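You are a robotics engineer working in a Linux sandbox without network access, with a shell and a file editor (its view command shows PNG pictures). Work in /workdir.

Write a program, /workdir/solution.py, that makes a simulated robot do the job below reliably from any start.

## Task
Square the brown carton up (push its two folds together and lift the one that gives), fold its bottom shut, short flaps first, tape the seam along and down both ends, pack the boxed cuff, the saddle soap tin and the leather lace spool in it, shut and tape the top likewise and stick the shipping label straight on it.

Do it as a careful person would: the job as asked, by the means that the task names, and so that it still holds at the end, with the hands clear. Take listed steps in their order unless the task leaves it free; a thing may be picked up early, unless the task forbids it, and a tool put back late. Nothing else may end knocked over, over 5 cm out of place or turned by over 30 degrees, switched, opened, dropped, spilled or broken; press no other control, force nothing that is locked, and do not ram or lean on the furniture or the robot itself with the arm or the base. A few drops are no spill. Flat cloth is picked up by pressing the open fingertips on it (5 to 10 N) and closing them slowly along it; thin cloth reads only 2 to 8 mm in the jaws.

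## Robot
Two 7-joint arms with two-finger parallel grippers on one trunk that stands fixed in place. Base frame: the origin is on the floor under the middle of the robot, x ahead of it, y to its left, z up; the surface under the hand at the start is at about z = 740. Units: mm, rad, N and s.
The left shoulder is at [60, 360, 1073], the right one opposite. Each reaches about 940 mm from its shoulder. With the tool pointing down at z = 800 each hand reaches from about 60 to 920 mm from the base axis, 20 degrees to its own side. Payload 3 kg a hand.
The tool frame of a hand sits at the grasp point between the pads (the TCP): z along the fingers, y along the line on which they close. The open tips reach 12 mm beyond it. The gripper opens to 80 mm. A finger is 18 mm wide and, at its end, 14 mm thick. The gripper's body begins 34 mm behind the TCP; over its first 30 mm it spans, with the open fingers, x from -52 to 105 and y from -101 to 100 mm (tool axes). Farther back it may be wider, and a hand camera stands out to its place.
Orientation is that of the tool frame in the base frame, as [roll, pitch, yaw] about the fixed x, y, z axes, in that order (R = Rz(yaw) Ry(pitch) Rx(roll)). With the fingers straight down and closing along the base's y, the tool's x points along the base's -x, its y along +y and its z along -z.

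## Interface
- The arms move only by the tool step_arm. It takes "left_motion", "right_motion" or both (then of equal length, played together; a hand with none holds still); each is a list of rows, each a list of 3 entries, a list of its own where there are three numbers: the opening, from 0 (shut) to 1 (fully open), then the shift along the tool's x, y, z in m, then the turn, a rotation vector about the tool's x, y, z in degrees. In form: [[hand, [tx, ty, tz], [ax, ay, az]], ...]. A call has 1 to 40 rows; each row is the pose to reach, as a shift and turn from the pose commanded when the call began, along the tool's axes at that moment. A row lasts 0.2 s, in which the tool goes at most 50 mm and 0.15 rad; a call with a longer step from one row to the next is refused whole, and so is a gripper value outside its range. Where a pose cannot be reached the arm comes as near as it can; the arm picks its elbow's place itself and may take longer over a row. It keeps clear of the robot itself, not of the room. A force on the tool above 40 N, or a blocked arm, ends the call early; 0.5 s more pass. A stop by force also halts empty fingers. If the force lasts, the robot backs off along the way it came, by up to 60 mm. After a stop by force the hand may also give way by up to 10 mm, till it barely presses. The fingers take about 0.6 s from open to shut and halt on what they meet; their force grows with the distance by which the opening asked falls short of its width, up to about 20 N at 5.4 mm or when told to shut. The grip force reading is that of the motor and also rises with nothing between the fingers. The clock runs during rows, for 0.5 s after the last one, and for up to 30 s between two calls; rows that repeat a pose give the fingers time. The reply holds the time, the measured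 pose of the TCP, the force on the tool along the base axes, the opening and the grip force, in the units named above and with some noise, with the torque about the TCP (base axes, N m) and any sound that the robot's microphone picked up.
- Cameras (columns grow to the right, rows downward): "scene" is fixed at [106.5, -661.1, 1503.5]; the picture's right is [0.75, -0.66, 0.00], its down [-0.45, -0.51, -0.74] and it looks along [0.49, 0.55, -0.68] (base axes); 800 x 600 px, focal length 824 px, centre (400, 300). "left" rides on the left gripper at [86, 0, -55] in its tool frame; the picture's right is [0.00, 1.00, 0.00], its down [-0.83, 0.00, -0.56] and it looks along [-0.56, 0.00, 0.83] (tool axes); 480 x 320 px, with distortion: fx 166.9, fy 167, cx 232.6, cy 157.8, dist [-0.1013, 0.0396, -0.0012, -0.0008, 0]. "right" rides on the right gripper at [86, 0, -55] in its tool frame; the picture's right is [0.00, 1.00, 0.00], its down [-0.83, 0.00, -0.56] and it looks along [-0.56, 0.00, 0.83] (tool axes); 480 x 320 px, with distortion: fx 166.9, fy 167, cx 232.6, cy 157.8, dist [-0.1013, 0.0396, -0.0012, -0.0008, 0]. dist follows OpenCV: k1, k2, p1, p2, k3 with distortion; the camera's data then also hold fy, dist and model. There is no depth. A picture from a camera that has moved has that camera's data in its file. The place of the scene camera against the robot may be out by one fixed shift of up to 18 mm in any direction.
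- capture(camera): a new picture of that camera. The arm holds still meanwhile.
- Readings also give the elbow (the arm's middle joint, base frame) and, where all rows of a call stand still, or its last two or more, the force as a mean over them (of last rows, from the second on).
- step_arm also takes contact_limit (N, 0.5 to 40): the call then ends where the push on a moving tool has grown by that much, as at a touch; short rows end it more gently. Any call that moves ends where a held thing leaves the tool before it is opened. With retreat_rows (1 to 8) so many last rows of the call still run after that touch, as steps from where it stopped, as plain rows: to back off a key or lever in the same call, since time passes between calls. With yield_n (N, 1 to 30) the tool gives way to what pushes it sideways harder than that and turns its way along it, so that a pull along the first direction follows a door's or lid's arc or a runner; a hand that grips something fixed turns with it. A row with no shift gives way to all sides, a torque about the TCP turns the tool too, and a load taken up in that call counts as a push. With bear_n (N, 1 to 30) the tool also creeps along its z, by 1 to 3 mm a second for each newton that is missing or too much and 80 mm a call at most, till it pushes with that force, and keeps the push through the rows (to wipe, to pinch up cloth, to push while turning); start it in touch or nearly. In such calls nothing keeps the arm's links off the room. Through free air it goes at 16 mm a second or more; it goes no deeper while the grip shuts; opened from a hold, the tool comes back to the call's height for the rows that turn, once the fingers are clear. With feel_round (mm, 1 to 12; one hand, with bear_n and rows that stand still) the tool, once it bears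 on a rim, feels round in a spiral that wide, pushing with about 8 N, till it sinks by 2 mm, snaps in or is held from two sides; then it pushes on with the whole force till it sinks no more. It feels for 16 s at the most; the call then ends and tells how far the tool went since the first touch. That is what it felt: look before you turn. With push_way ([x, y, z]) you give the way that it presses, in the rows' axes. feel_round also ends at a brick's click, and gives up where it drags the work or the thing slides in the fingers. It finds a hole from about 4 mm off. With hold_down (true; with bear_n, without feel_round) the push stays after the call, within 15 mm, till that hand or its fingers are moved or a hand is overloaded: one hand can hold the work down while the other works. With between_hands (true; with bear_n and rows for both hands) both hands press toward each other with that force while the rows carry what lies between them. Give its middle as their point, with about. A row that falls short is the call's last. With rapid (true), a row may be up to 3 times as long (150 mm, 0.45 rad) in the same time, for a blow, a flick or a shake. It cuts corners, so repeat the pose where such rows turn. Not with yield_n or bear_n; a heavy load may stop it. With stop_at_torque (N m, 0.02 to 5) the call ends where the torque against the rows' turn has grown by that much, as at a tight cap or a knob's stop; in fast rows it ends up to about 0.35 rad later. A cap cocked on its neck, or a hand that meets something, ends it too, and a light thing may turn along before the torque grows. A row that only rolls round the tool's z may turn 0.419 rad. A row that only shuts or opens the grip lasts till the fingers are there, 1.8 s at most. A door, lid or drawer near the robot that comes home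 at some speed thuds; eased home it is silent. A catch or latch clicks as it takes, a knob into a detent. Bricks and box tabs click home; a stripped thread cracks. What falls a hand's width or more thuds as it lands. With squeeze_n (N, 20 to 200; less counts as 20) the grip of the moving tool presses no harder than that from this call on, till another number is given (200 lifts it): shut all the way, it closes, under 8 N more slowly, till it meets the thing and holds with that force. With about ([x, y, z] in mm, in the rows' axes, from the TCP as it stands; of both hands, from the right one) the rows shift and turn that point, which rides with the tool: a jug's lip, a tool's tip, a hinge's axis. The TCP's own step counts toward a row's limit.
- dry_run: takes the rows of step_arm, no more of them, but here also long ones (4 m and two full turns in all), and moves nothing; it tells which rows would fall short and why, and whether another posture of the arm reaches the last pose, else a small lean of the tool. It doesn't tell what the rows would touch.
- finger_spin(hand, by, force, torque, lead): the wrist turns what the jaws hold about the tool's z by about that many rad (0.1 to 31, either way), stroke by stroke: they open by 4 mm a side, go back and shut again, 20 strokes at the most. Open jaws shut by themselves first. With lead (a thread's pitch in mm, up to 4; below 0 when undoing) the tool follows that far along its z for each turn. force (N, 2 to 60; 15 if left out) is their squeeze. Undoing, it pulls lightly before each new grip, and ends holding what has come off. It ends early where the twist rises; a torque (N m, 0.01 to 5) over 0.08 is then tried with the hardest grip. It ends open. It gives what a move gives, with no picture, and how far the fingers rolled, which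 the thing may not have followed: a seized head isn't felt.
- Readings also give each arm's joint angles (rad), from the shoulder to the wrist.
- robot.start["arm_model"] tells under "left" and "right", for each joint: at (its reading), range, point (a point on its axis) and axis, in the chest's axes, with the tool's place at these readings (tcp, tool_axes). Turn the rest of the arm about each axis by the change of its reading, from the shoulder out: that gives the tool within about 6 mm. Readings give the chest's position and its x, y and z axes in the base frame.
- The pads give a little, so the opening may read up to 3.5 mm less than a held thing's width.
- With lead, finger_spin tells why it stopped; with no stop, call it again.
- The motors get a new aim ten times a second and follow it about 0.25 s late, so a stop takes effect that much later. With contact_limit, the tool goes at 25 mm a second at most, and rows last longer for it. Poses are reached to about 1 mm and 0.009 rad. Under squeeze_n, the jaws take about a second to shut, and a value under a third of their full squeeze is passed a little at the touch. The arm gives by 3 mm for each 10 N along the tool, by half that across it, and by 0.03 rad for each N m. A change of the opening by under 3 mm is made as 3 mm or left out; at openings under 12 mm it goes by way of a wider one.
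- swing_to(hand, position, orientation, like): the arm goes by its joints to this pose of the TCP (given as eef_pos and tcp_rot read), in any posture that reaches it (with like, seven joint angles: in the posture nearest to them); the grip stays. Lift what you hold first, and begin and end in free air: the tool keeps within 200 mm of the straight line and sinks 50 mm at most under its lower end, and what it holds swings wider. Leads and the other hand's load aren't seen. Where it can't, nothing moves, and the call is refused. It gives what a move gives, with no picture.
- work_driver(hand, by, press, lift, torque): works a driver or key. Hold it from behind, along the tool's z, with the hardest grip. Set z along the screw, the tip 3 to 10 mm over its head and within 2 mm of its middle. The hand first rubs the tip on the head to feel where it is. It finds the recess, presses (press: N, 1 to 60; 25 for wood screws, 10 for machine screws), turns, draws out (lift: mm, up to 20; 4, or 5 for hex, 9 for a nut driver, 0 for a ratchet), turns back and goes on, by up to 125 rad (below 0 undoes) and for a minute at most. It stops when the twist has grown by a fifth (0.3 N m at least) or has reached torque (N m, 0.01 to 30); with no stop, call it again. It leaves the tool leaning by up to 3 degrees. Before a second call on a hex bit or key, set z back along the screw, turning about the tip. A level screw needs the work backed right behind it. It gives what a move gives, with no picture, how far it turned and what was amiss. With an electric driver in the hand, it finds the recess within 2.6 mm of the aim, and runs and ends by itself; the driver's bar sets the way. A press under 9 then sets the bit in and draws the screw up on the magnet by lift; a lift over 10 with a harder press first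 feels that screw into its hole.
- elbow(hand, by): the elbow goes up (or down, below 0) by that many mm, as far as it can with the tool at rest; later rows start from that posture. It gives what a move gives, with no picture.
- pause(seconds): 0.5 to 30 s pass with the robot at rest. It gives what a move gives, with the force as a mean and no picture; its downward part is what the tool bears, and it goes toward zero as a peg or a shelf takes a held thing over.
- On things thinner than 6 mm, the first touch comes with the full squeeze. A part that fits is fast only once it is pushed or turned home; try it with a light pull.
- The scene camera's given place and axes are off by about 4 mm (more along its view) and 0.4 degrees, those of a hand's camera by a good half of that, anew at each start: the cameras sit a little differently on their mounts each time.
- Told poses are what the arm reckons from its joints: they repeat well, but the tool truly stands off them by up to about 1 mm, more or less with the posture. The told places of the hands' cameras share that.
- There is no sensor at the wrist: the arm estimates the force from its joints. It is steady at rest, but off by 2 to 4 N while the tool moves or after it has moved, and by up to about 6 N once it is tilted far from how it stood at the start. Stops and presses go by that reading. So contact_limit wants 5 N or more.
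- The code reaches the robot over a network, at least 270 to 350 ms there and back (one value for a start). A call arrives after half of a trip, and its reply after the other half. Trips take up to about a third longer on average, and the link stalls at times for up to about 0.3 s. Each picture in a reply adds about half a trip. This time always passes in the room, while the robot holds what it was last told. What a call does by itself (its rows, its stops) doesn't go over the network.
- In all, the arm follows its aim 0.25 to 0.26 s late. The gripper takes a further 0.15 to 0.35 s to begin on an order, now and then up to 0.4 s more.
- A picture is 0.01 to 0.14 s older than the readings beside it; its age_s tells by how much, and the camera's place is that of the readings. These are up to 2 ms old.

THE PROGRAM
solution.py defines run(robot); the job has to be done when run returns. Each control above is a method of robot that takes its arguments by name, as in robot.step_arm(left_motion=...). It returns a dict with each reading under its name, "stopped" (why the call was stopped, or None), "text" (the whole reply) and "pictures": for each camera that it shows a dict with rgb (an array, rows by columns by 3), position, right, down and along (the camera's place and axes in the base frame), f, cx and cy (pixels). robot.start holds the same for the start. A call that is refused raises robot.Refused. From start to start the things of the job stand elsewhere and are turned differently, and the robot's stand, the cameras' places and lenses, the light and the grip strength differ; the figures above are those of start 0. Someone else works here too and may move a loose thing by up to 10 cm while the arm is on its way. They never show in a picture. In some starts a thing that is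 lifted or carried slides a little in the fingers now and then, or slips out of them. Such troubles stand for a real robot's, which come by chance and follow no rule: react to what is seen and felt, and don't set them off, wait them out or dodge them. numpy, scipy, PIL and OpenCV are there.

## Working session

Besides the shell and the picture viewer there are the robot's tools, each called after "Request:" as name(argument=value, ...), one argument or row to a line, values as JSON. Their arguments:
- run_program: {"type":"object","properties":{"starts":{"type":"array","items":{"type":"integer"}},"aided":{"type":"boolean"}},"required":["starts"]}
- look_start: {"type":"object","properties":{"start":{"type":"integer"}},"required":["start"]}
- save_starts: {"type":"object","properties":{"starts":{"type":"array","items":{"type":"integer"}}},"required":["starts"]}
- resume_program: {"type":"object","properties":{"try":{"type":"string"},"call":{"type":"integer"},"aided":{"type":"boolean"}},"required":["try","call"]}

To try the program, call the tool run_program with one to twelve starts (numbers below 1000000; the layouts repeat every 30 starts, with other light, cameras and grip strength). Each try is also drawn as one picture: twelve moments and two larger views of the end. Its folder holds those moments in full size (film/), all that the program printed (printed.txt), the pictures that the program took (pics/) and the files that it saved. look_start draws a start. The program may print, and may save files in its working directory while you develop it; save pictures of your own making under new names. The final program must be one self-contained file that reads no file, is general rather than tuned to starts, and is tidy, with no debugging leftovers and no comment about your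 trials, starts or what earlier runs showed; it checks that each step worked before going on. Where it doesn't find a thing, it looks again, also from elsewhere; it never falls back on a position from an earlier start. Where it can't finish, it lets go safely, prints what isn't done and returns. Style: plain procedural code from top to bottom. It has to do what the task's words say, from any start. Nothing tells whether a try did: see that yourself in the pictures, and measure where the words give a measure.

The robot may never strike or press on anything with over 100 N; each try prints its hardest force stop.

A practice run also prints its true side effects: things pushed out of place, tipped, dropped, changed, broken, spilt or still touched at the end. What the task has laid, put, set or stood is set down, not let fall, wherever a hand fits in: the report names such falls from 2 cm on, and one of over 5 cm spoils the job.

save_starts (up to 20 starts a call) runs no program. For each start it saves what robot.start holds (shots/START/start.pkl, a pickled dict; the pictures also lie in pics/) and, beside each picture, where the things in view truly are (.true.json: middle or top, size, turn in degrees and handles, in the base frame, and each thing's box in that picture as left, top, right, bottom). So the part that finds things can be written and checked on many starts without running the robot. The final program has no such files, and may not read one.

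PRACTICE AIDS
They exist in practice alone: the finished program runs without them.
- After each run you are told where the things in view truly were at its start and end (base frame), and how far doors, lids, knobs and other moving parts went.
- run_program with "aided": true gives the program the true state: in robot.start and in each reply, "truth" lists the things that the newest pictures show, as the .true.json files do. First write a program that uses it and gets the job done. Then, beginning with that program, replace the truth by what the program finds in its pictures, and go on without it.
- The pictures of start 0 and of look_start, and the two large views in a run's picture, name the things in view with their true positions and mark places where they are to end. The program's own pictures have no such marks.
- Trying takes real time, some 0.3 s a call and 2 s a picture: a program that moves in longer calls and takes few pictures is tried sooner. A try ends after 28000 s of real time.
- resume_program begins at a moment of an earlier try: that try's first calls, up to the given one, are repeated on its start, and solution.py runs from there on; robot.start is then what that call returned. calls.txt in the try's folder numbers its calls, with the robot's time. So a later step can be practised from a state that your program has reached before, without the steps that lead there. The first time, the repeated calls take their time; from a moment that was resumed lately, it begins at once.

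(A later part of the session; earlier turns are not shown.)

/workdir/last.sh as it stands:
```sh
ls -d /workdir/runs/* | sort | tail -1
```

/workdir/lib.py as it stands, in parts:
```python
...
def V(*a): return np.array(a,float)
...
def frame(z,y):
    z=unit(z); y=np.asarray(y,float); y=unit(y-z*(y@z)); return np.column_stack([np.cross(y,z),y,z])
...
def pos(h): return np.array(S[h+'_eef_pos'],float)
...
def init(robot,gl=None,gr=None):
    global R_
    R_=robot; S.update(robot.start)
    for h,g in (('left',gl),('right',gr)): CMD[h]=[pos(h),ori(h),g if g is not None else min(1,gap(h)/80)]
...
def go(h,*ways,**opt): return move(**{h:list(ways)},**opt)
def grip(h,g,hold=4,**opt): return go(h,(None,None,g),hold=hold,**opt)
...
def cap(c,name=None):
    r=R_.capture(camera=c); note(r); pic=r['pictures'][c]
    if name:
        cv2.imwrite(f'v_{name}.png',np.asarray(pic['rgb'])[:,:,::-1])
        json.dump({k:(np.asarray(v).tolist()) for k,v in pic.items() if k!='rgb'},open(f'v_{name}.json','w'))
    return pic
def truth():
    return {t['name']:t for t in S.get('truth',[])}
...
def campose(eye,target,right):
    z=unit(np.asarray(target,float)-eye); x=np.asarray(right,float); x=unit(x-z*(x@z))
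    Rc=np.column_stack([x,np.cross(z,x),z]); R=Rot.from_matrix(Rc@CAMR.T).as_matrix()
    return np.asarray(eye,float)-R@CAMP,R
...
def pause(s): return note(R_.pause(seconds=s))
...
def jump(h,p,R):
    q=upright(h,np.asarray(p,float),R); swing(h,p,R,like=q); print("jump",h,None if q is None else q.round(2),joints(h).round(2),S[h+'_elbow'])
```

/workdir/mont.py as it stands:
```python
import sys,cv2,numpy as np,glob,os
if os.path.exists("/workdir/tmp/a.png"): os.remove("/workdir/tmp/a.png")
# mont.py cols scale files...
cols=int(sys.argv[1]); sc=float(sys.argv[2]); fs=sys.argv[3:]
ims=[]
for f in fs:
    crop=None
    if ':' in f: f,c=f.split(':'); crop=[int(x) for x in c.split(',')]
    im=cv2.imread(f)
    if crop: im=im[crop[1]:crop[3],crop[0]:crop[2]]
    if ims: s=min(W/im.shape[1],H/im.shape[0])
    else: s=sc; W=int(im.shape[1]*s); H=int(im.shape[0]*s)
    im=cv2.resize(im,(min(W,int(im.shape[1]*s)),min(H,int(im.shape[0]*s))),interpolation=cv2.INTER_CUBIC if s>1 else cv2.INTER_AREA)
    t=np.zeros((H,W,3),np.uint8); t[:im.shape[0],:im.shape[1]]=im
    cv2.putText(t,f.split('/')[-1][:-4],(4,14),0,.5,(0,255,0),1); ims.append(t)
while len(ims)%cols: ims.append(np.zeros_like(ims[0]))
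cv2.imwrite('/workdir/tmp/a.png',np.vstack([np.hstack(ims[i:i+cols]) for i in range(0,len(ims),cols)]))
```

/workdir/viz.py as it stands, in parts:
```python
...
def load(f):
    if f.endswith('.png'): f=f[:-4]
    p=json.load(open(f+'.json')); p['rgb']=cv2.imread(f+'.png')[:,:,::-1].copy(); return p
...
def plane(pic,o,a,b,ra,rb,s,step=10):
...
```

Request:
resume_program(
  try="027_start26",
  call=153,
  aided=true,
)

```text
start 26: the program ran to its end; ended at 361 s after 19 calls; force stops 0; side effects: order label is still touched; picture: runs/030_start26/film.png
truly, at the start (base frame, mm): brown carton middle [500.0, 95.0, 742.0], turned -90.0 degrees; boxed cuff middle [588.0, 428.0, 758.0], turned -116.0 degrees; brown carton inside top [455.0, 95.0, 818.0], turned -90.0 degrees; saddle soap tin middle [660.0, 239.0, 753.0], turned -30.0 degrees; leather lace spool middle [465.0, 386.0, 758.0], turned 152.0 degrees; shipping label middle [610.0, -365.0, 815.0], turned -90.0 degrees; brown carton back wall middle [500.0, -55.0, 751.0], turned to 178.0 degrees (shut 90.0, open 0.0); brown carton back bottom flap middle [411.0, -55.0, 751.0], turned to 0.0 degrees (shut 90.0, open 0.0); brown carton back top flap middle [589.0, -55.0, 751.0], turned to 0.0 degrees (shut 90.0, open 0.0); red tape gun middle [440.0, -381.0, 769.0], turned 90.0 degrees; brown carton front bottom flap middle [411.0, 95.0, 742.0], turned to 0.0 degrees (shut 90.0, open 0.0); brown carton front top flap middle [589.0, 95.0, 742.0], turned to 0.0 degrees (shut 90.0, open 0.0); brown carton left wall middle [500.0, 125.0, 748.0], turned to 2.0 degrees (shut 90.0, open 0.0); label feeder middle [636.0, -365.0, 777.0], turned -90.0 degrees; brown carton left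 bottom flap middle [415.0, 125.0, 748.0], turned to 0.0 degrees (shut 90.0, open 0.0); brown carton left top flap middle [585.0, 125.0, 748.0], turned to 0.0 degrees (shut 90.0, open 0.0)
truly, at the end (base frame, mm): brown carton middle [496.0, 26.0, 866.0], turned 0.0 degrees; boxed cuff middle [588.0, 428.0, 758.0], turned -116.0 degrees; brown carton inside top [496.0, 103.0, 911.0], turned 0.0 degrees; saddle soap tin middle [660.0, 239.0, 753.0], turned -30.0 degrees; leather lace spool middle [465.0, 385.0, 758.0], turned 153.0 degrees; shipping label middle [543.0, -365.0, 890.0], turned -90.0 degrees; brown carton back bottom flap middle [502.0, 142.0, 917.0], turned to 90.4 degrees (shut 90.0, open 0.0); red tape gun middle [439.0, -382.0, 769.0], turned 90.0 degrees; brown carton back wall middle [502.0, 180.0, 866.0], turned to 92.5 degrees (shut 90.0, open 0.0); label feeder middle [636.0, -365.0, 777.0], turned -90.0 degrees; brown carton left bottom flap middle [430.0, 101.0, 912.0], turned to 92.4 degrees (shut 90.0, open 0.0); brown carton front bottom flap middle [496.0, 64.0, 917.0], turned to 90.2 degrees (shut 90.0, open 0.0); brown carton left wall middle [392.0, 103.0, 866.0], turned to 87.5 degrees (shut 90.0, open 0.0); brown carton right wall middle [606.0, 104.0, 866.0], turned to 87.5 degrees (shut 90.0, open 0.0); brown carton back top flap middle [502.0, 179.0, 778.0], turned to 1.7 degrees (shut 90.0, open 0.0); brown carton left top flap middle [392.0, 103.0, 782.0], turned to -0.0 degrees (shut 90.0, open 0.0)
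truly, parts that move: brown carton back wall turns from 90 (shut) to 0 (open) degrees: 178 at the start, 92.5 to 178 on the way, 92.5 at the end; brown carton back bottom flap turns from 90 (shut) to 0 (open) degrees: 0 at the start, 0 to 90.4 on the way, 90.4 at the end; brown carton back top flap turns from 90 (shut) to 0 (open) degrees: 0 at the start, 0 to 1.7 on the way, 1.7 at the end; brown carton front bottom flap turns from 90 (shut) to 0 (open) degrees: 0 at the start, 0 to 90.2 on the way, 90.2 at the end; brown carton front top flap turns from 90 (shut) to 0 (open) degrees: 0 at the start, 0 to 0 on the way, 0 at the end; brown carton left wall turns from 90 (shut) to 0 (open) degrees: 2 at the start, 2 to 87.5 on the way, 87.5 at the end; brown carton left bottom flap turns from 90 (shut) to 0 (open) degrees: 0 at the start, 0 to 92.4 on the way, 92.4 at the end; brown carton left top flap turns from 90 (shut) to 0 (open) degrees: 0 at the start, 0 to 0 on the way, -0 at the end
[ 0.054 -0.223 -0.066  2.517 -0.019  0.852  0.009]
[338] pitched R p=[500.2, -365.5, 999.7] e=[0.2, -0.5, -0.3] a=0.4 F=[-0.8, 3.5, 0.8] g=32.2 
[-0.175 -0.354  0.243  2.855  0.36   0.115  1.307]
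[0.58854909 0.7167918  0.05725205 1.78072052 2.02374423 1.12931406
 0.56730939]
[ 0.82030515  0.6860699   0.01389592  1.37930958  0.27896924  0.87675396
 -0.91455773]
[343] front R p=[537.2, -365.3, 825.0] e=[0.2, -0.3, -0.4] a=0.3 F=[0.3, 2.7, 0.7] g=32.2 
[ 0.199  0.379 -0.258  2.704 -0.22  -0.463  1.784]
     {'centre': [610.0, -365.0, 815.0], 'size': [76.0, 114.0, 0.0], 'yaw': -90.0, 'tilt': 0, 'foot_top_z': [814.0, 816.0]}
[346] in R p=[560.8, -366.0, 825.3] e=[-0.2, -1.0, -0.1] a=0.3 F=[-1.0, 3.3, 1.6] g=32.2 
     {'centre': [610.0, -365.0, 815.0], 'size': [76.0, 114.0, 0.0], 'yaw': -90.0, 'tilt': 0, 'foot_top_z': [814.0, 816.0]}
[349] shut R p=[561.2, -365.7, 836.8] e=[0.2, -0.7, 8.4] a=1.3 F=[-4.6, 3.6, 18.6] g=6.1 
     {'centre': [613.0, -365.0, 825.0], 'size': [76.0, 114.0, 0.0], 'yaw': -90.0, 'tilt': 0, 'foot_top_z': [815.0, 835.0]}
[352] lift R p=[566.2, -365.7, 844.0] e=[5.2, -0.7, 3.6] a=1.4 F=[13.1, 1.5, 6.2] g=2.2 
     {'centre': [616.0, -365.0, 829.0], 'size': [76.0, 114.0, 0.0], 'yaw': -90.0, 'tilt': 0, 'foot_top_z': [815.0, 843.0]}
[355] lift R p=[537.0, -365.8, 864.7] e=[0.0, -0.8, -0.7] a=0.3 F=[1.7, 3.5, 1.2] g=0.3 
     {'centre': [585.0, -365.0, 838.0], 'size': [76.0, 114.0, 0.0], 'yaw': -90.0, 'tilt': 20, 'foot_top_z': [815.0, 862.0]}
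[360] lift R p=[517.1, -365.3, 945.0] e=[0.1, -0.3, -0.4] a=0.2 F=[0.0, 3.6, 0.2] g=0.3 
     {'centre': [543.0, -365.0, 890.0], 'size': [76.0, 114.0, 0.0], 'yaw': -90.0, 'tilt': 67, 'foot_top_z': [838.0, 942.0]}
```

```bash
cd /workdir; d=$(./last.sh); python3 mont.py 3 1.1 $d/v_?.png $d/v_c2.png:460,190,700,350 $d/v_e2.png:460,190,700,350 $d/v_f2.png:460,190,700,350
```

```text
(no output)
```

View /workdir/tmp/a.png

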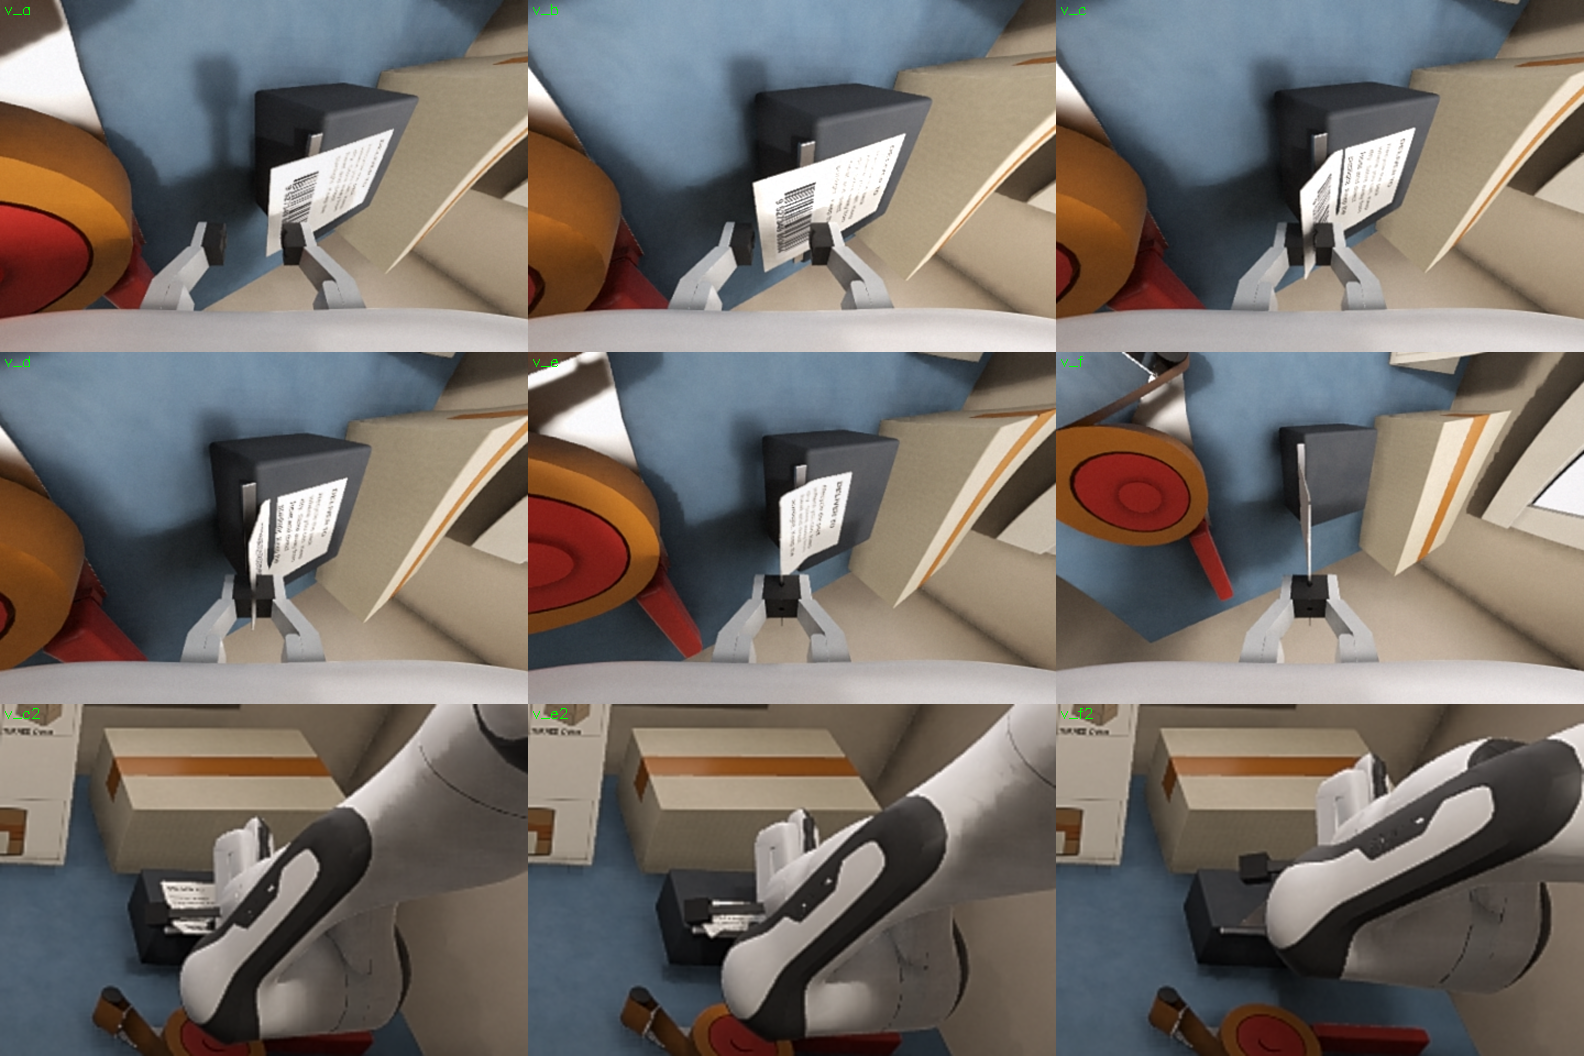

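```bash
cd /workdir; tail -2 runs/030_start26/calls.txt; cat > solution.py <<'E'
import sys; sys.path.insert(0,'/workdir')
from lib import *
def lab(tag=''):
    t=truth().get('shipping label'); print('   ',tag,t and {k:v for k,v in t.items() if k not in('name','size')})
def run(robot):
    init(robot,.8,0)
    a=X; p=np.radians(60)
    zt=a*np.cos(p)-Z*np.sin(p); R=frame(zt,a*np.sin(p)+Z*np.cos(p))
    F=V(556,63,919)
    arc=lambda t,r=84: F+r*(-a*np.cos(np.radians(t))+Z*np.sin(np.radians(t)))-32*zt
    pc,Rc=campose(V(530,260,1000),F-a*50,-X); go('left',(V(500,330,1080),None,0)); jump('left',pc+V(0,60,60),Rc); go('left',pc+V(0,40,0))
    go('right',V(520,-365,1070),V(520,-150,1070),arc(68)+Z*20,tag='over'); cap('left','a'); lab()
    for n,t in zip('bcde',(60,40,20,3)):
        go('right',arc(t+10),arc(t),v=8,hold=1,tag=str(t)); cap('left',n); lab()
    grip('right',.25,hold=6,tag='open'); cap('left','f'); lab()
    go('right',pos('right')-zt*25,v=5,hold=1,tag='out'); cap('left','g'); lab()
    go('right',pos('right')-zt*60,v=10,hold=1,tag='out'); cap('left','h'); lab()
    pause(3); cap('left','i'); lab()
E
```

```text
171 360.4 s capture
172 360.9 s capture
```

Request:
resume_program(
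  try="030_start26",
  call=172,
  aided=true,
)

```text
start 26: the program ran to its end; ended at 399 s after 21 calls; force stops 0; side effects: none; picture: runs/031_start26/film.png
truly, at the start (base frame, mm): brown carton middle [500.0, 95.0, 742.0], turned -90.0 degrees; boxed cuff middle [588.0, 428.0, 758.0], turned -116.0 degrees; brown carton inside top [455.0, 95.0, 818.0], turned -90.0 degrees; saddle soap tin middle [660.0, 239.0, 753.0], turned -30.0 degrees; leather lace spool middle [465.0, 386.0, 758.0], turned 152.0 degrees; shipping label middle [610.0, -365.0, 815.0], turned -90.0 degrees; brown carton back wall middle [500.0, -55.0, 751.0], turned to 178.0 degrees (shut 90.0, open 0.0); brown carton back bottom flap middle [411.0, -55.0, 751.0], turned to 0.0 degrees (shut 90.0, open 0.0); brown carton back top flap middle [589.0, -55.0, 751.0], turned to 0.0 degrees (shut 90.0, open 0.0); red tape gun middle [440.0, -381.0, 769.0], turned 90.0 degrees; brown carton front bottom flap middle [411.0, 95.0, 742.0], turned to 0.0 degrees (shut 90.0, open 0.0); brown carton front top flap middle [589.0, 95.0, 742.0], turned to 0.0 degrees (shut 90.0, open 0.0); brown carton left wall middle [500.0, 125.0, 748.0], turned to 2.0 degrees (shut 90.0, open 0.0); label feeder middle [636.0, -365.0, 777.0], turned -90.0 degrees; brown carton left bottom flap middle [415.0, 125.0, 748.0], turned to 0.0 degrees (shut 90.0, open 0.0); brown carton left top flap middle [585.0, 125.0, 748.0], turned to 0.0 degrees (shut 90.0, open 0.0)
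truly, at the end (base frame, mm): brown carton middle [421.0, -18.0, 866.0], turned -7.0 degrees; boxed cuff middle [588.0, 428.0, 758.0], turned -116.0 degrees; brown carton inside top [430.0, 59.0, 911.0], turned -7.0 degrees; saddle soap tin middle [660.0, 239.0, 753.0], turned -30.0 degrees; leather lace spool middle [465.0, 385.0, 758.0], turned 153.0 degrees; shipping label middle [425.0, 19.0, 920.0], turned -97.0 degrees; brown carton front bottom flap middle [425.0, 20.0, 917.0], turned to 90.2 degrees (shut 90.0, open 0.0); brown carton back bottom flap middle [441.0, 96.0, 917.0], turned to 90.3 degrees (shut 90.0, open 0.0); brown carton left bottom flap middle [365.0, 65.0, 912.0], turned to 91.8 degrees (shut 90.0, open 0.0); brown carton back wall middle [445.0, 134.0, 866.0], turned to 92.5 degrees (shut 90.0, open 0.0); brown carton right bottom flap middle [502.0, 51.0, 911.0], turned to 93.9 degrees (shut 90.0, open 0.0); brown carton left wall middle [327.0, 71.0, 866.0], turned to 87.5 degrees (shut 90.0, open 0.0); brown carton back top flap middle [445.0, 133.0, 778.0], turned to 1.3 degrees (shut 90.0, open 0.0); brown carton right wall middle [539.0, 45.0, 866.0], turned to 87.5 degrees (shut 90.0, open 0.0); brown carton front top flap middle [421.0, -17.0, 778.0], turned to 0.5 degrees (shut 90.0, open 0.0); card bundle middle [840.0, 425.0, 761.0], turned -90.0 degrees
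truly, parts that move: brown carton back wall turns from 90 (shut) to 0 (open) degrees: 178 at the start, 92.5 to 178 on the way, 92.5 at the end; brown carton back bottom flap turns from 90 (shut) to 0 (open) degrees: 0 at the start, 0 to 90.4 on the way, 90.3 at the end; brown carton back top flap turns from 90 (shut) to 0 (open) degrees: 0 at the start, 0 to 1.7 on the way, 1.3 at the end; brown carton front bottom flap turns from 90 (shut) to 0 (open) degrees: 0 at the start, 0 to 90.2 on the way, 90.2 at the end; brown carton front top flap turns from 90 (shut) to 0 (open) degrees: 0 at the start, -0.1 to 0.5 on the way, 0.5 at the end; brown carton left wall turns from 90 (shut) to 0 (open) degrees: 2 at the start, 2 to 87.5 on the way, 87.5 at the end; brown carton left bottom flap turns from 90 (shut) to 0 (open) degrees: 0 at the start, 0 to 92.4 on the way, 91.8 at the end; brown carton left top flap turns from 90 (shut) to 0 (open) degrees: 0 at the start, 0 to 0 on the way, -0 at the end
jump left [-0.26  0.43  0.01  2.24  1.35  1.9   0.52] [-0.26  0.43  0.02  2.24  1.36  1.9   0.52] [259.9, 412.0, 1325.8]
[373] over R p=[508.2, 62.3, 1046.6] e=[-0.3, -0.7, 2.0] a=0.1 F=[-0.1, 3.2, 1.0] g=0.3 
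     {'centre': [534.0, 62.0, 992.0], 'yaw': -90.0, 'tilt': 67, 'foot_top_z': [940.0, 1044.0]}
[377] 60 R p=[496.9, 63.0, 1020.7] e=[-1.1, 0.0, 1.2] a=0.0 F=[0.9, 2.2, 0.2] g=0.3 
     {'centre': [526.0, 63.0, 968.0], 'yaw': -90.0, 'tilt': 68, 'foot_top_z': [919.0, 1018.0]}
[379] 40 R p=[474.3, 63.1, 1001.7] e=[-1.4, 0.1, 1.0] a=0.0 F=[0.7, 2.6, 1.2] g=0.3 
     {'centre': [515.0, 63.0, 959.0], 'yaw': -90.0, 'tilt': 45, 'foot_top_z': [919.0, 999.0]}
[382] 20 R p=[460.2, 63.2, 976.4] e=[-0.9, 0.2, 1.0] a=0.0 F=[0.8, 4.1, 1.2] g=0.3 
     {'centre': [507.0, 63.0, 946.0], 'yaw': -90.0, 'tilt': 28, 'foot_top_z': [919.0, 974.0]}
[384] 3 R p=[455.3, 63.0, 954.8] e=[-0.8, 0.0, 3.7] a=0.4 F=[-1.4, 1.1, 8.6] g=0.3 
     {'centre': [505.0, 63.0, 935.0], 'yaw': -90.0, 'tilt': 1, 'foot_top_z': [919.0, 952.0]}
[388] open R p=[455.6, 63.0, 954.7] e=[-0.5, 0.0, 3.6] a=0.6 F=[0.2, 1.8, 1.5] g=20.2 
     {'centre': [500.0, 63.0, 933.0], 'yaw': -90.0, 'tilt': 0, 'foot_top_z': [919.0, 947.0]}
[391] out R p=[442.1, 62.9, 976.8] e=[-1.0, -0.1, 0.4] a=0.2 F=[0.1, 2.1, -0.5] g=20.2 
     {'centre': [479.0, 59.0, 950.0], 'yaw': -93.0, 'tilt': 7, 'foot_top_z': [926.0, 973.0]}
[394] out R p=[411.0, 62.4, 1029.9] e=[-1.1, -0.5, 1.1] a=0.2 F=[-1.3, 2.1, 0.8] g=20.2 
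     {'centre': [425.0, 19.0, 920.0], 'yaw': -97.0, 'tilt': 0, 'foot_top_z': [919.0, 921.0]}
     {'centre': [425.0, 19.0, 920.0], 'yaw': -97.0, 'tilt': 0, 'foot_top_z': [919.0, 921.0]}
```

```bash
cd /workdir; d=$(./last.sh); python3 mont.py 3 1.1 $d/v_?.png
```

```text
(no output)
```

View /workdir/tmp/a.png

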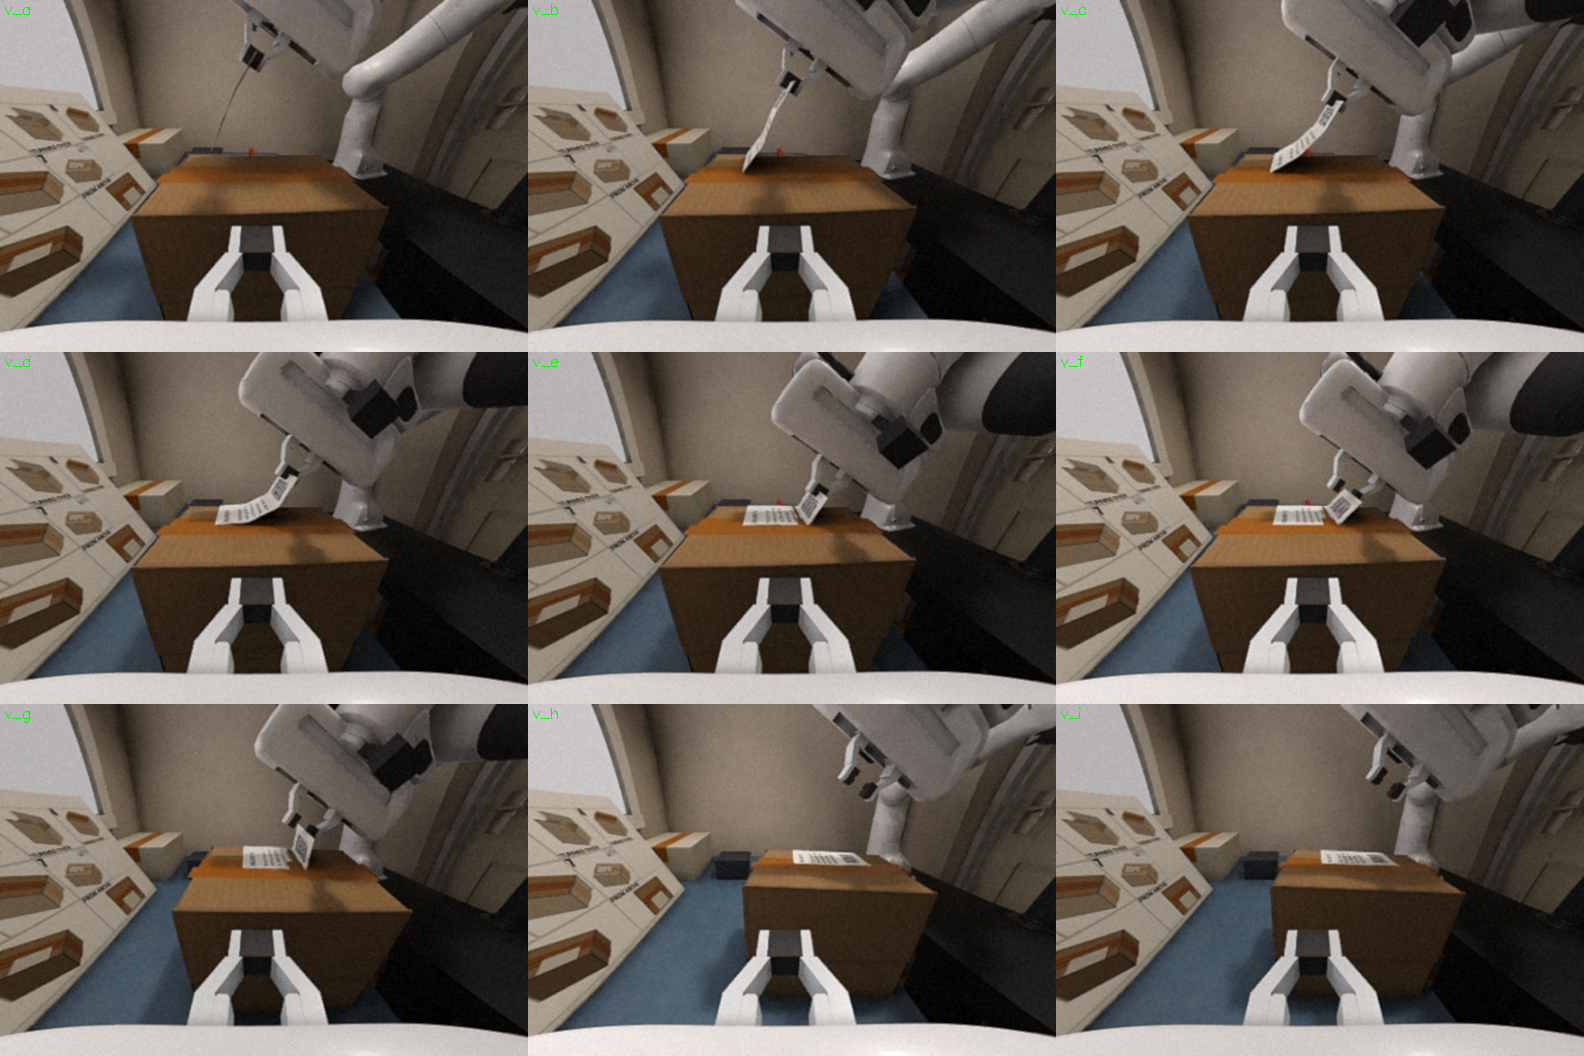

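```bash
cd /workdir
cat tmp/layouts.py; python3 tmp/layouts.py; ls tmp
```

```text
import json,glob,cv2,numpy as np,pickle
tiles=[]
for i in range(30):
    T={}
    for c in ['scene','left','right']:
        for t in json.load(open(f'shots/{i}/pics/000_{c}.true.json'))['things']: T[t['name']]=t
    im=np.full((300,400,3),255,np.uint8)
    P=lambda x,y:(int(200-y*0.28),int(300-(x-50)*0.28))
    def rect(c,s,yaw,col):
        a=np.radians(yaw);u=np.array([np.cos(a),np.sin(a)]);v=np.array([-u[1],u[0]])
        pts=[P(*(np.array(c[:2])+i*u*s[0]/2+j*v*s[1]/2)) for i,j in[(1,1),(1,-1),(-1,-1),(-1,1)]]
        cv2.polylines(im,[np.array(pts)],True,col,1)
    for n,t in T.items():
        if 'wall' in n or 'flap' in n or n=='brown carton': continue
        if n=='brown carton inside':
            a=np.radians(t['yaw']);u=np.array([np.cos(a),np.sin(a)]);v=np.array([-u[1],u[0]])
            c=np.array(t['top'][:2])+v*44.5+u*75
            rect(c,(360,255),t['yaw'],(0,100,200)); cv2.arrowedLine(im,P(*c),P(*(c+u*100)),(0,0,255),1)
            print(i,'carton',c.round(),t['yaw'],'gun',T.get('red tape gun',{}).get('centre'),T.get('red tape gun',{}).get('yaw'),'label',T.get('shipping label',{}).get('centre'),T.get('shipping label',{}).get('yaw'),'leaf',T.get('carton leaflet',{}).get('centre'), 'cam',json.load(open(f'shots/{i}/pics/000_scene.json'))['position'])
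            continue
        rect(t['centre'],t['size'],t['yaw'],(0,0,0) if 'gun' not in n else (0,0,255))
    for y in(360,-360): cv2.circle(im,P(60,y),4,(255,0,0),-1)
    cv2.putText(im,str(i),(5,20),0,.6,(0,128,0),2)
    cv2.rectangle(im,(0,0),(399,299),(128,128,128),1)
    tiles.append(im)
cv2.imwrite('tmp/lay.png',np.vstack([np.hstack(tiles[k*5:k*5+5]) for k in range(6)]))
names=set()
for f in glob.glob('shots/*/pics/*.true.json'):
    for t in json.load(open(f))['things']: names.add((t['name'],str(t.get('size'))))
print(names)
0 carton [561. -40.] -95.0 gun None None label [578.0, -450.0, 815.0] -109.0 leaf None cam [106.5, -661.1, 1503.5]
1 carton [432.  54.] -115.0 gun None None label [515.0, -341.0, 815.0] -81.0 leaf [835.0, 0.0, 873.0] cam [134.7, 75.8, 2124.2]
2 carton [400.  20.] -90.0 gun None None label [510.0, -365.0, 815.0] -90.0 leaf [769.0, -15.0, 873.0] cam [62.8, -46.3, 1785.8]
3 carton [503. 100.] -88.0 gun None None label [572.0, -289.0, 815.0] -110.0 leaf [794.0, 74.0, 873.0] cam [-76.5, 18.7, 1495.6]
4 carton [429.  -5.] -108.0 gun [333.0, -366.0, 769.0] 74.0 label [513.0, -381.0, 815.0] -102.0 leaf [739.0, -21.0, 873.0] cam [-80.6, -3.8, 1488.2]
5 carton [519.  98.] 23.0 gun [466.0, -352.0, 769.0] 83.0 label [643.0, -320.0, 815.0] -124.0 leaf None cam [-78.4, 8.8, 1491.2]
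6 carton [400. -80.] -90.0 gun None None label [510.0, -465.0, 815.0] -90.0 leaf [769.0, -115.0, 873.0] cam [23.3, -708.2, 1428.8]
7 carton [450.  70.] -90.0 gun [390.0, -331.0, 769.0] 90.0 label [560.0, -315.0, 815.0] -90.0 leaf [819.0, 35.0, 873.0] cam [107.4, 420.1, 2124.7]
8 carton [482. -84.] -62.0 gun None None label [572.0, -375.0, 815.0] -64.0 leaf [827.0, -89.0, 873.0] cam [-23.9, -625.5, 1485.8]
9 carton [414.  64.] -87.0 gun [387.0, -314.0, 769.0] 83.0 label [545.0, -349.0, 815.0] -94.0 leaf [712.0, 1.0, 873.0] cam [187.9, 38.7, 1823.9]
10 carton [ 505. -147.] -108.0 gun None None label [606.0, -406.0, 815.0] -94.0 leaf [814.0, -89.0, 873.0] cam [187.5, 127.4, 1813.8]
11 carton [428. -39.] -162.0 gun [340.0, -381.0, 769.0] 90.0 label [510.0, -365.0, 815.0] -90.0 leaf [769.0, -15.0, 873.0] cam [32.4, -20.5, 2075.7]
12 carton [372. 127.] -97.0 gun None None label [455.0, -283.0, 815.0] -88.0 leaf [760.0, 79.0, 873.0] cam [-78.3, 8.6, 1491.3]
13 carton [407. -47.] -92.0 gun None None label [591.0, -433.0, 815.0] -124.0 leaf [792.0, -54.0, 873.0] cam [-79.2, 1.4, 1489.8]
14 carton [423.  -6.] -59.0 gun [347.0, -381.0, 769.0] 93.0 label [512.0, -330.0, 815.0] -68.0 leaf [757.0, -13.0, 873.0] cam [141.2, 191.1, 1741.5]
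15 carton [478.  18.] -90.0 gun None None label [524.0, -328.0, 815.0] -100.0 leaf None cam [252.8, -546.7, 1569.9]
16 carton [435.  29.] -111.0 gun None None label [510.0, -365.0, 815.0] -90.0 leaf [769.0, -15.0, 873.0] cam [115.1, 269.6, 1762.2]
17 carton [460. 117.] -69.0 gun [299.0, -264.0, 769.0] 91.0 label [499.0, -350.0, 815.0] -59.0 leaf [740.0, 31.0, 873.0] cam [-78.0, 7.4, 1491.6]
18 carton [511. -60.] -75.0 gun None None label [536.0, -466.0, 815.0] -100.0 leaf [816.0, -84.0, 873.0] cam [-80.8, -12.3, 1488.9]
19 carton [456. -17.] -90.0 gun [342.0, -359.0, 769.0] 88.0 label [499.0, -390.0, 815.0] -71.0 leaf [715.0, -77.0, 873.0] cam [168.2, 44.6, 1812.5]
20 carton [420.  64.] -91.0 gun None None label [547.0, -240.0, 815.0] -86.0 leaf [791.0, 25.0, 873.0] cam [32.3, 147.4, 1743.1]
21 carton [491.  92.] -136.0 gun [456.0, -368.0, 769.0] 71.0 label [637.0, -308.0, 815.0] -75.0 leaf None cam [243.7, 19.6, 1806.6]
22 carton [400.  20.] -90.0 gun None None label [510.0, -365.0, 815.0] -90.0 leaf [769.0, -15.0, 873.0] cam [91.2, 180.4, 1754.0]
23 carton [448.  63.] -85.0 gun None None label [572.0, -224.0, 815.0] -108.0 leaf [809.0, 51.0, 873.0] cam [-8.5, 609.6, 1439.5]
24 carton [373.  76.] -94.0 gun None None label [510.0, -365.0, 815.0] -90.0 leaf [769.0, -15.0, 873.0] cam [71.0, 281.0, 1785.2]
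25 carton [400. -30.] -90.0 gun None None label [510.0, -415.0, 815.0] -90.0 leaf [769.0, -65.0, 873.0] cam [100.1, 17.4, 1787.6]
26 carton [500.  20.] -90.0 gun [440.0, -381.0, 769.0] 90.0 label [610.0, -365.0, 815.0] -90.0 leaf None cam [-73.1, 6.2, 1497.8]
27 carton [400. -30.] -90.0 gun None None label [510.0, -415.0, 815.0] -90.0 leaf [769.0, -65.0, 873.0] cam [-79.4, -2.8, 1489.5]
28 carton [450. -30.] -90.0 gun None None label [560.0, -415.0, 815.0] -90.0 leaf [819.0, -65.0, 873.0] cam [246.4, 143.7, 1805.4]
29 carton [448.  12.] -113.0 gun None None label [515.0, -401.0, 815.0] -86.0 leaf [759.0, -17.0, 873.0] cam [-78.5, -0.7, 1490.5]
{('brown carton left bottom flap', 'None'), ('brown carton left top flap', 'None'), ('boxed cuff', '[85.0, 55.0, 36.0]'), ('brown carton front top flap', 'None'), ('brown carton back top flap', 'None'), ('taped parcel', '[300.0, 200.0, 120.0]'), ('brown carton right bottom flap', 'None'), ('brown carton front bottom flap', 'None'), ('brown carton inside', '[198.0, 138.0]'), ('card bundle', '[365.0, 248.0, 42.0]'), ('brown carton right top flap', 'None'), ('carton leaflet', '[420.0, 193.0, 265.0]'), ('shipping label', '[76.0, 114.0, 0.0]'), ('brown carton back wall', 'None'), ('saddle soap tin', '[54.0, 54.0, 27.0]'), ('brown carton', '[210.0, 101.0, 4.0]'), ('label feeder', '[120.0, 118.0, 75.0]'), ('leather lace spool', '[50.0, 50.0, 36.0]'), ('brown carton back bottom flap', 'None'), ('brown carton right wall', 'None'), ('red tape gun', '[307.0, 125.0, 58.0]'), ('brown carton left wall', 'None')}
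a.png
lay.png
layouts.py
m0.png
m1.png
m2.png
m3.png
m4.png
```

View /workdir/tmp/lay.png

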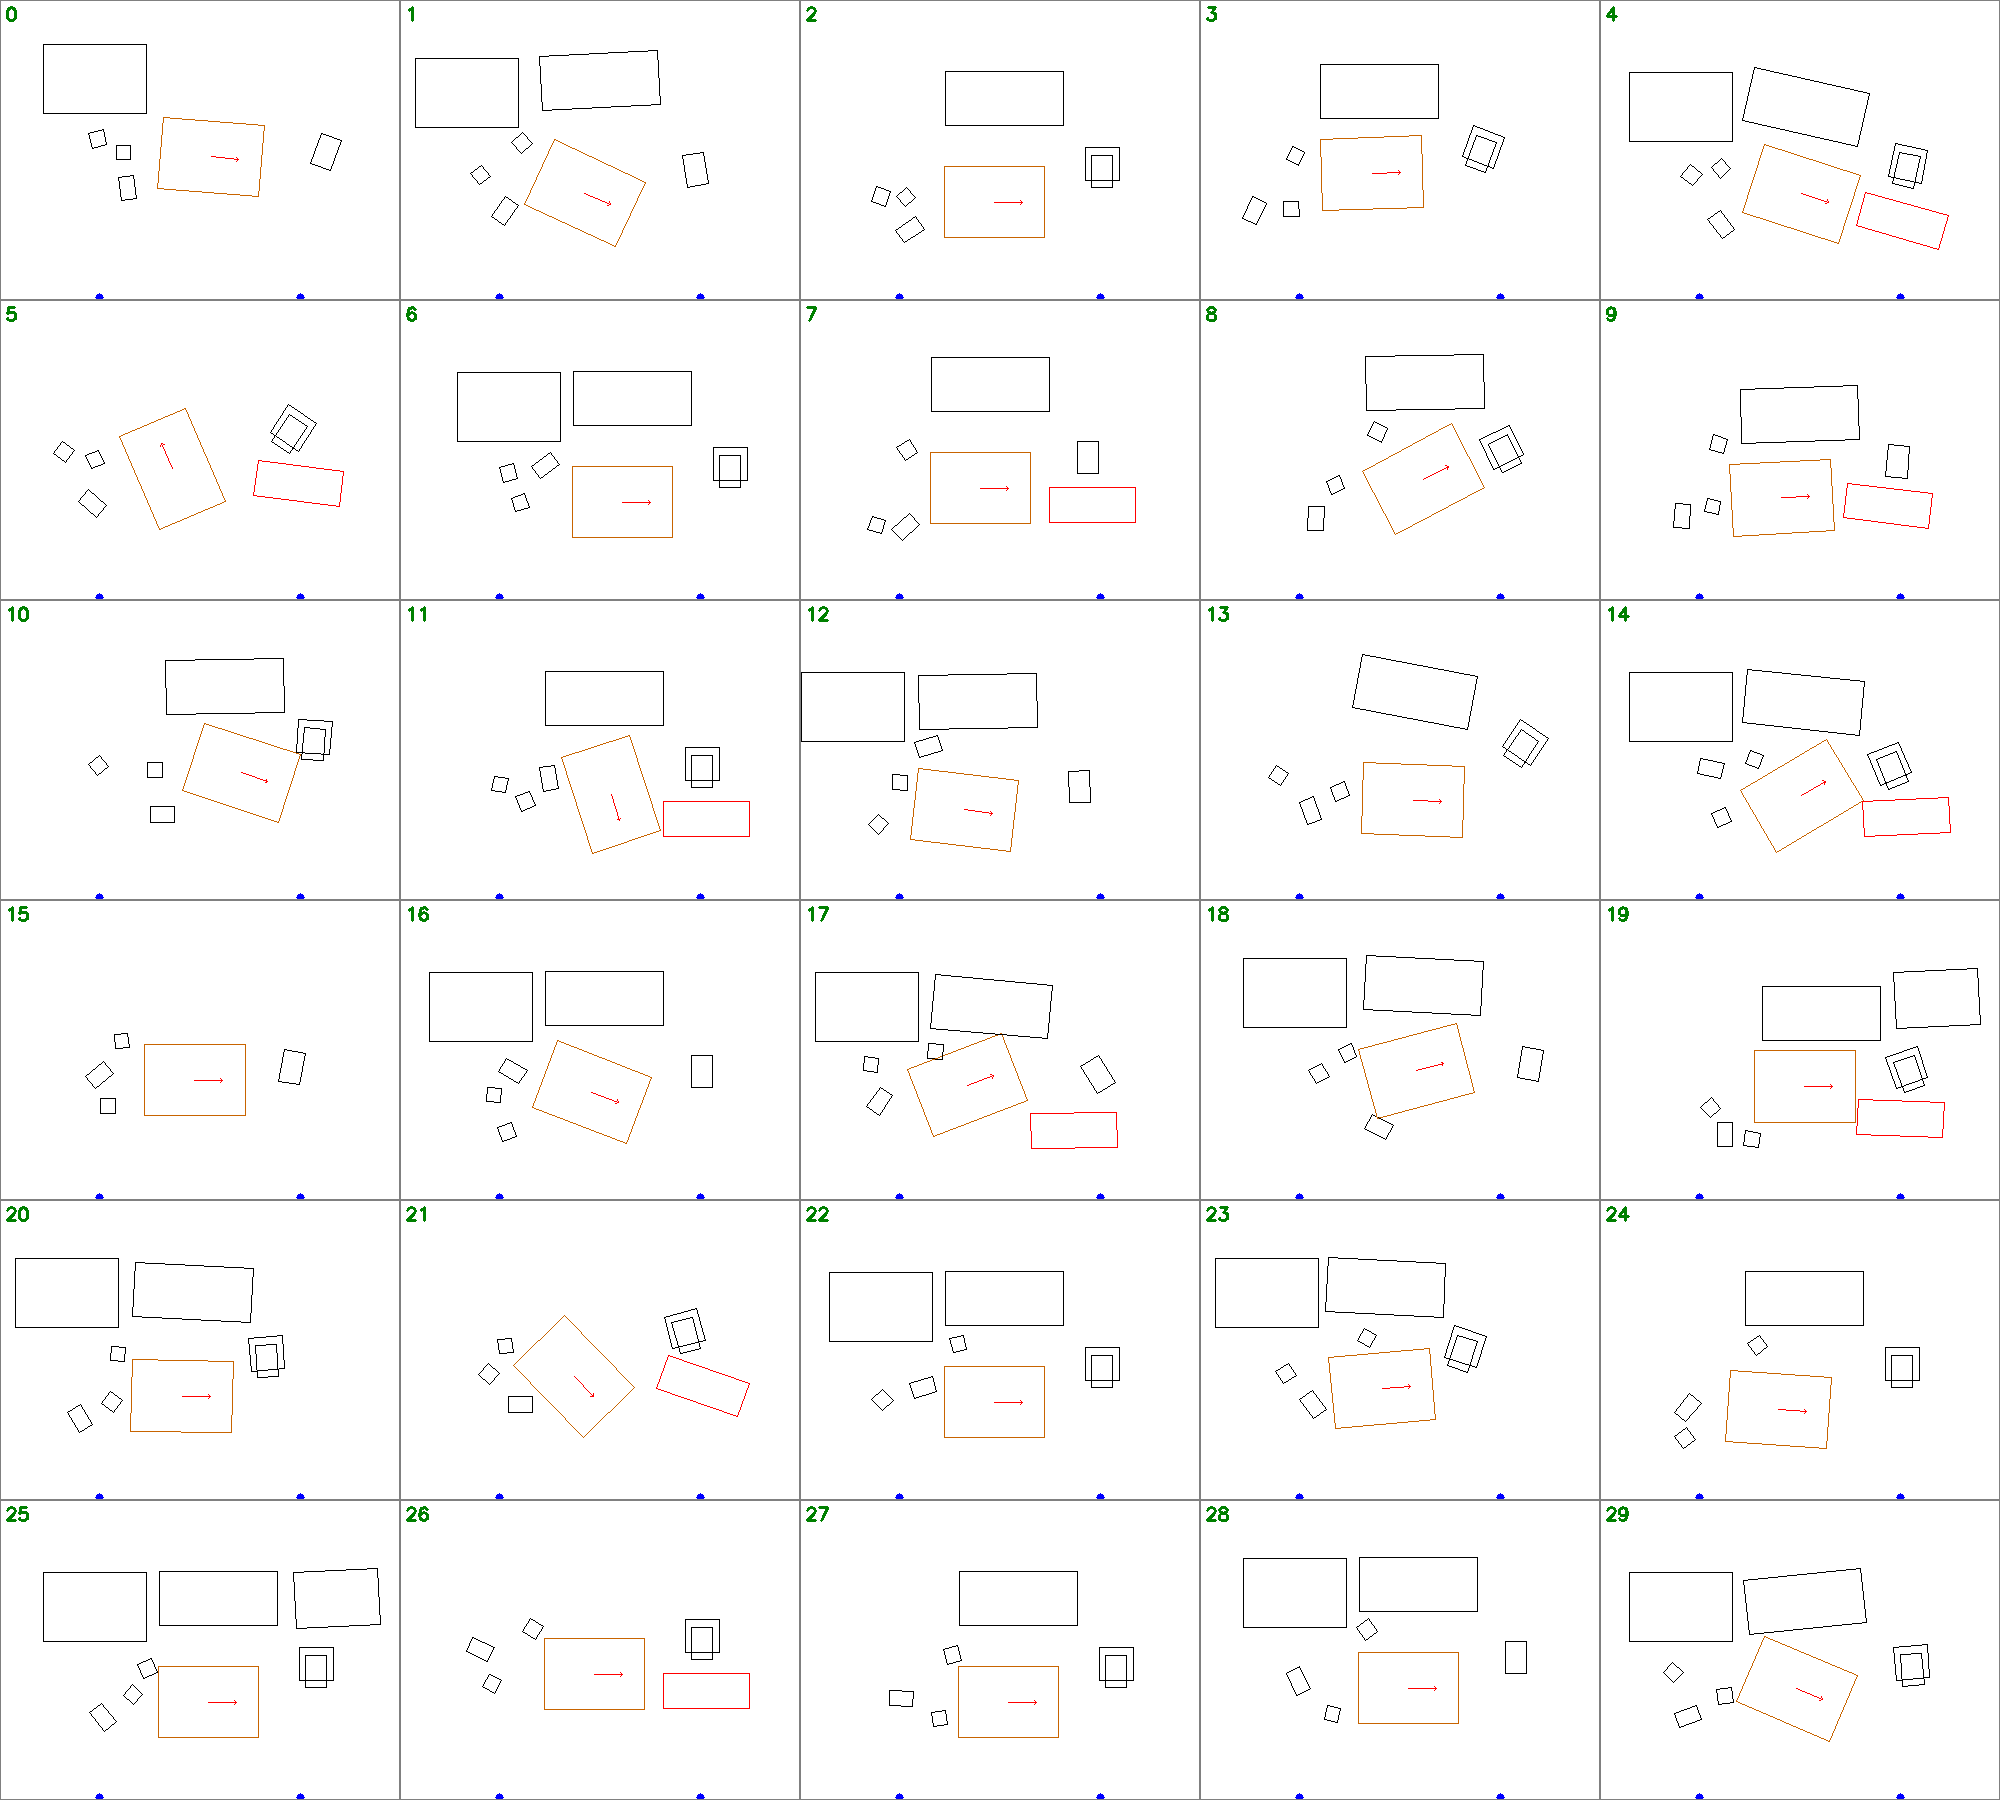

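```bash
cd /workdir; python3 - <<'E'
from viz import *
ims=[]
for s in (1,7,11,23,8,15):
    pic=load(f'shots/{s}/pics/000_scene')
    im=plane(pic,(0,0,740),(0,-1,0),(-1,0,0),(-1000,900),(-1150,-150),0.42,step=100)
    cv2.putText(im,str(s),(40,40),0,1,(0,0,255),2); ims.append(im)
cv2.imwrite('tmp/a.png',np.vstack([np.hstack(ims[i:i+2]) for i in (0,2,4)]))
E
```

```text
(no output)
```

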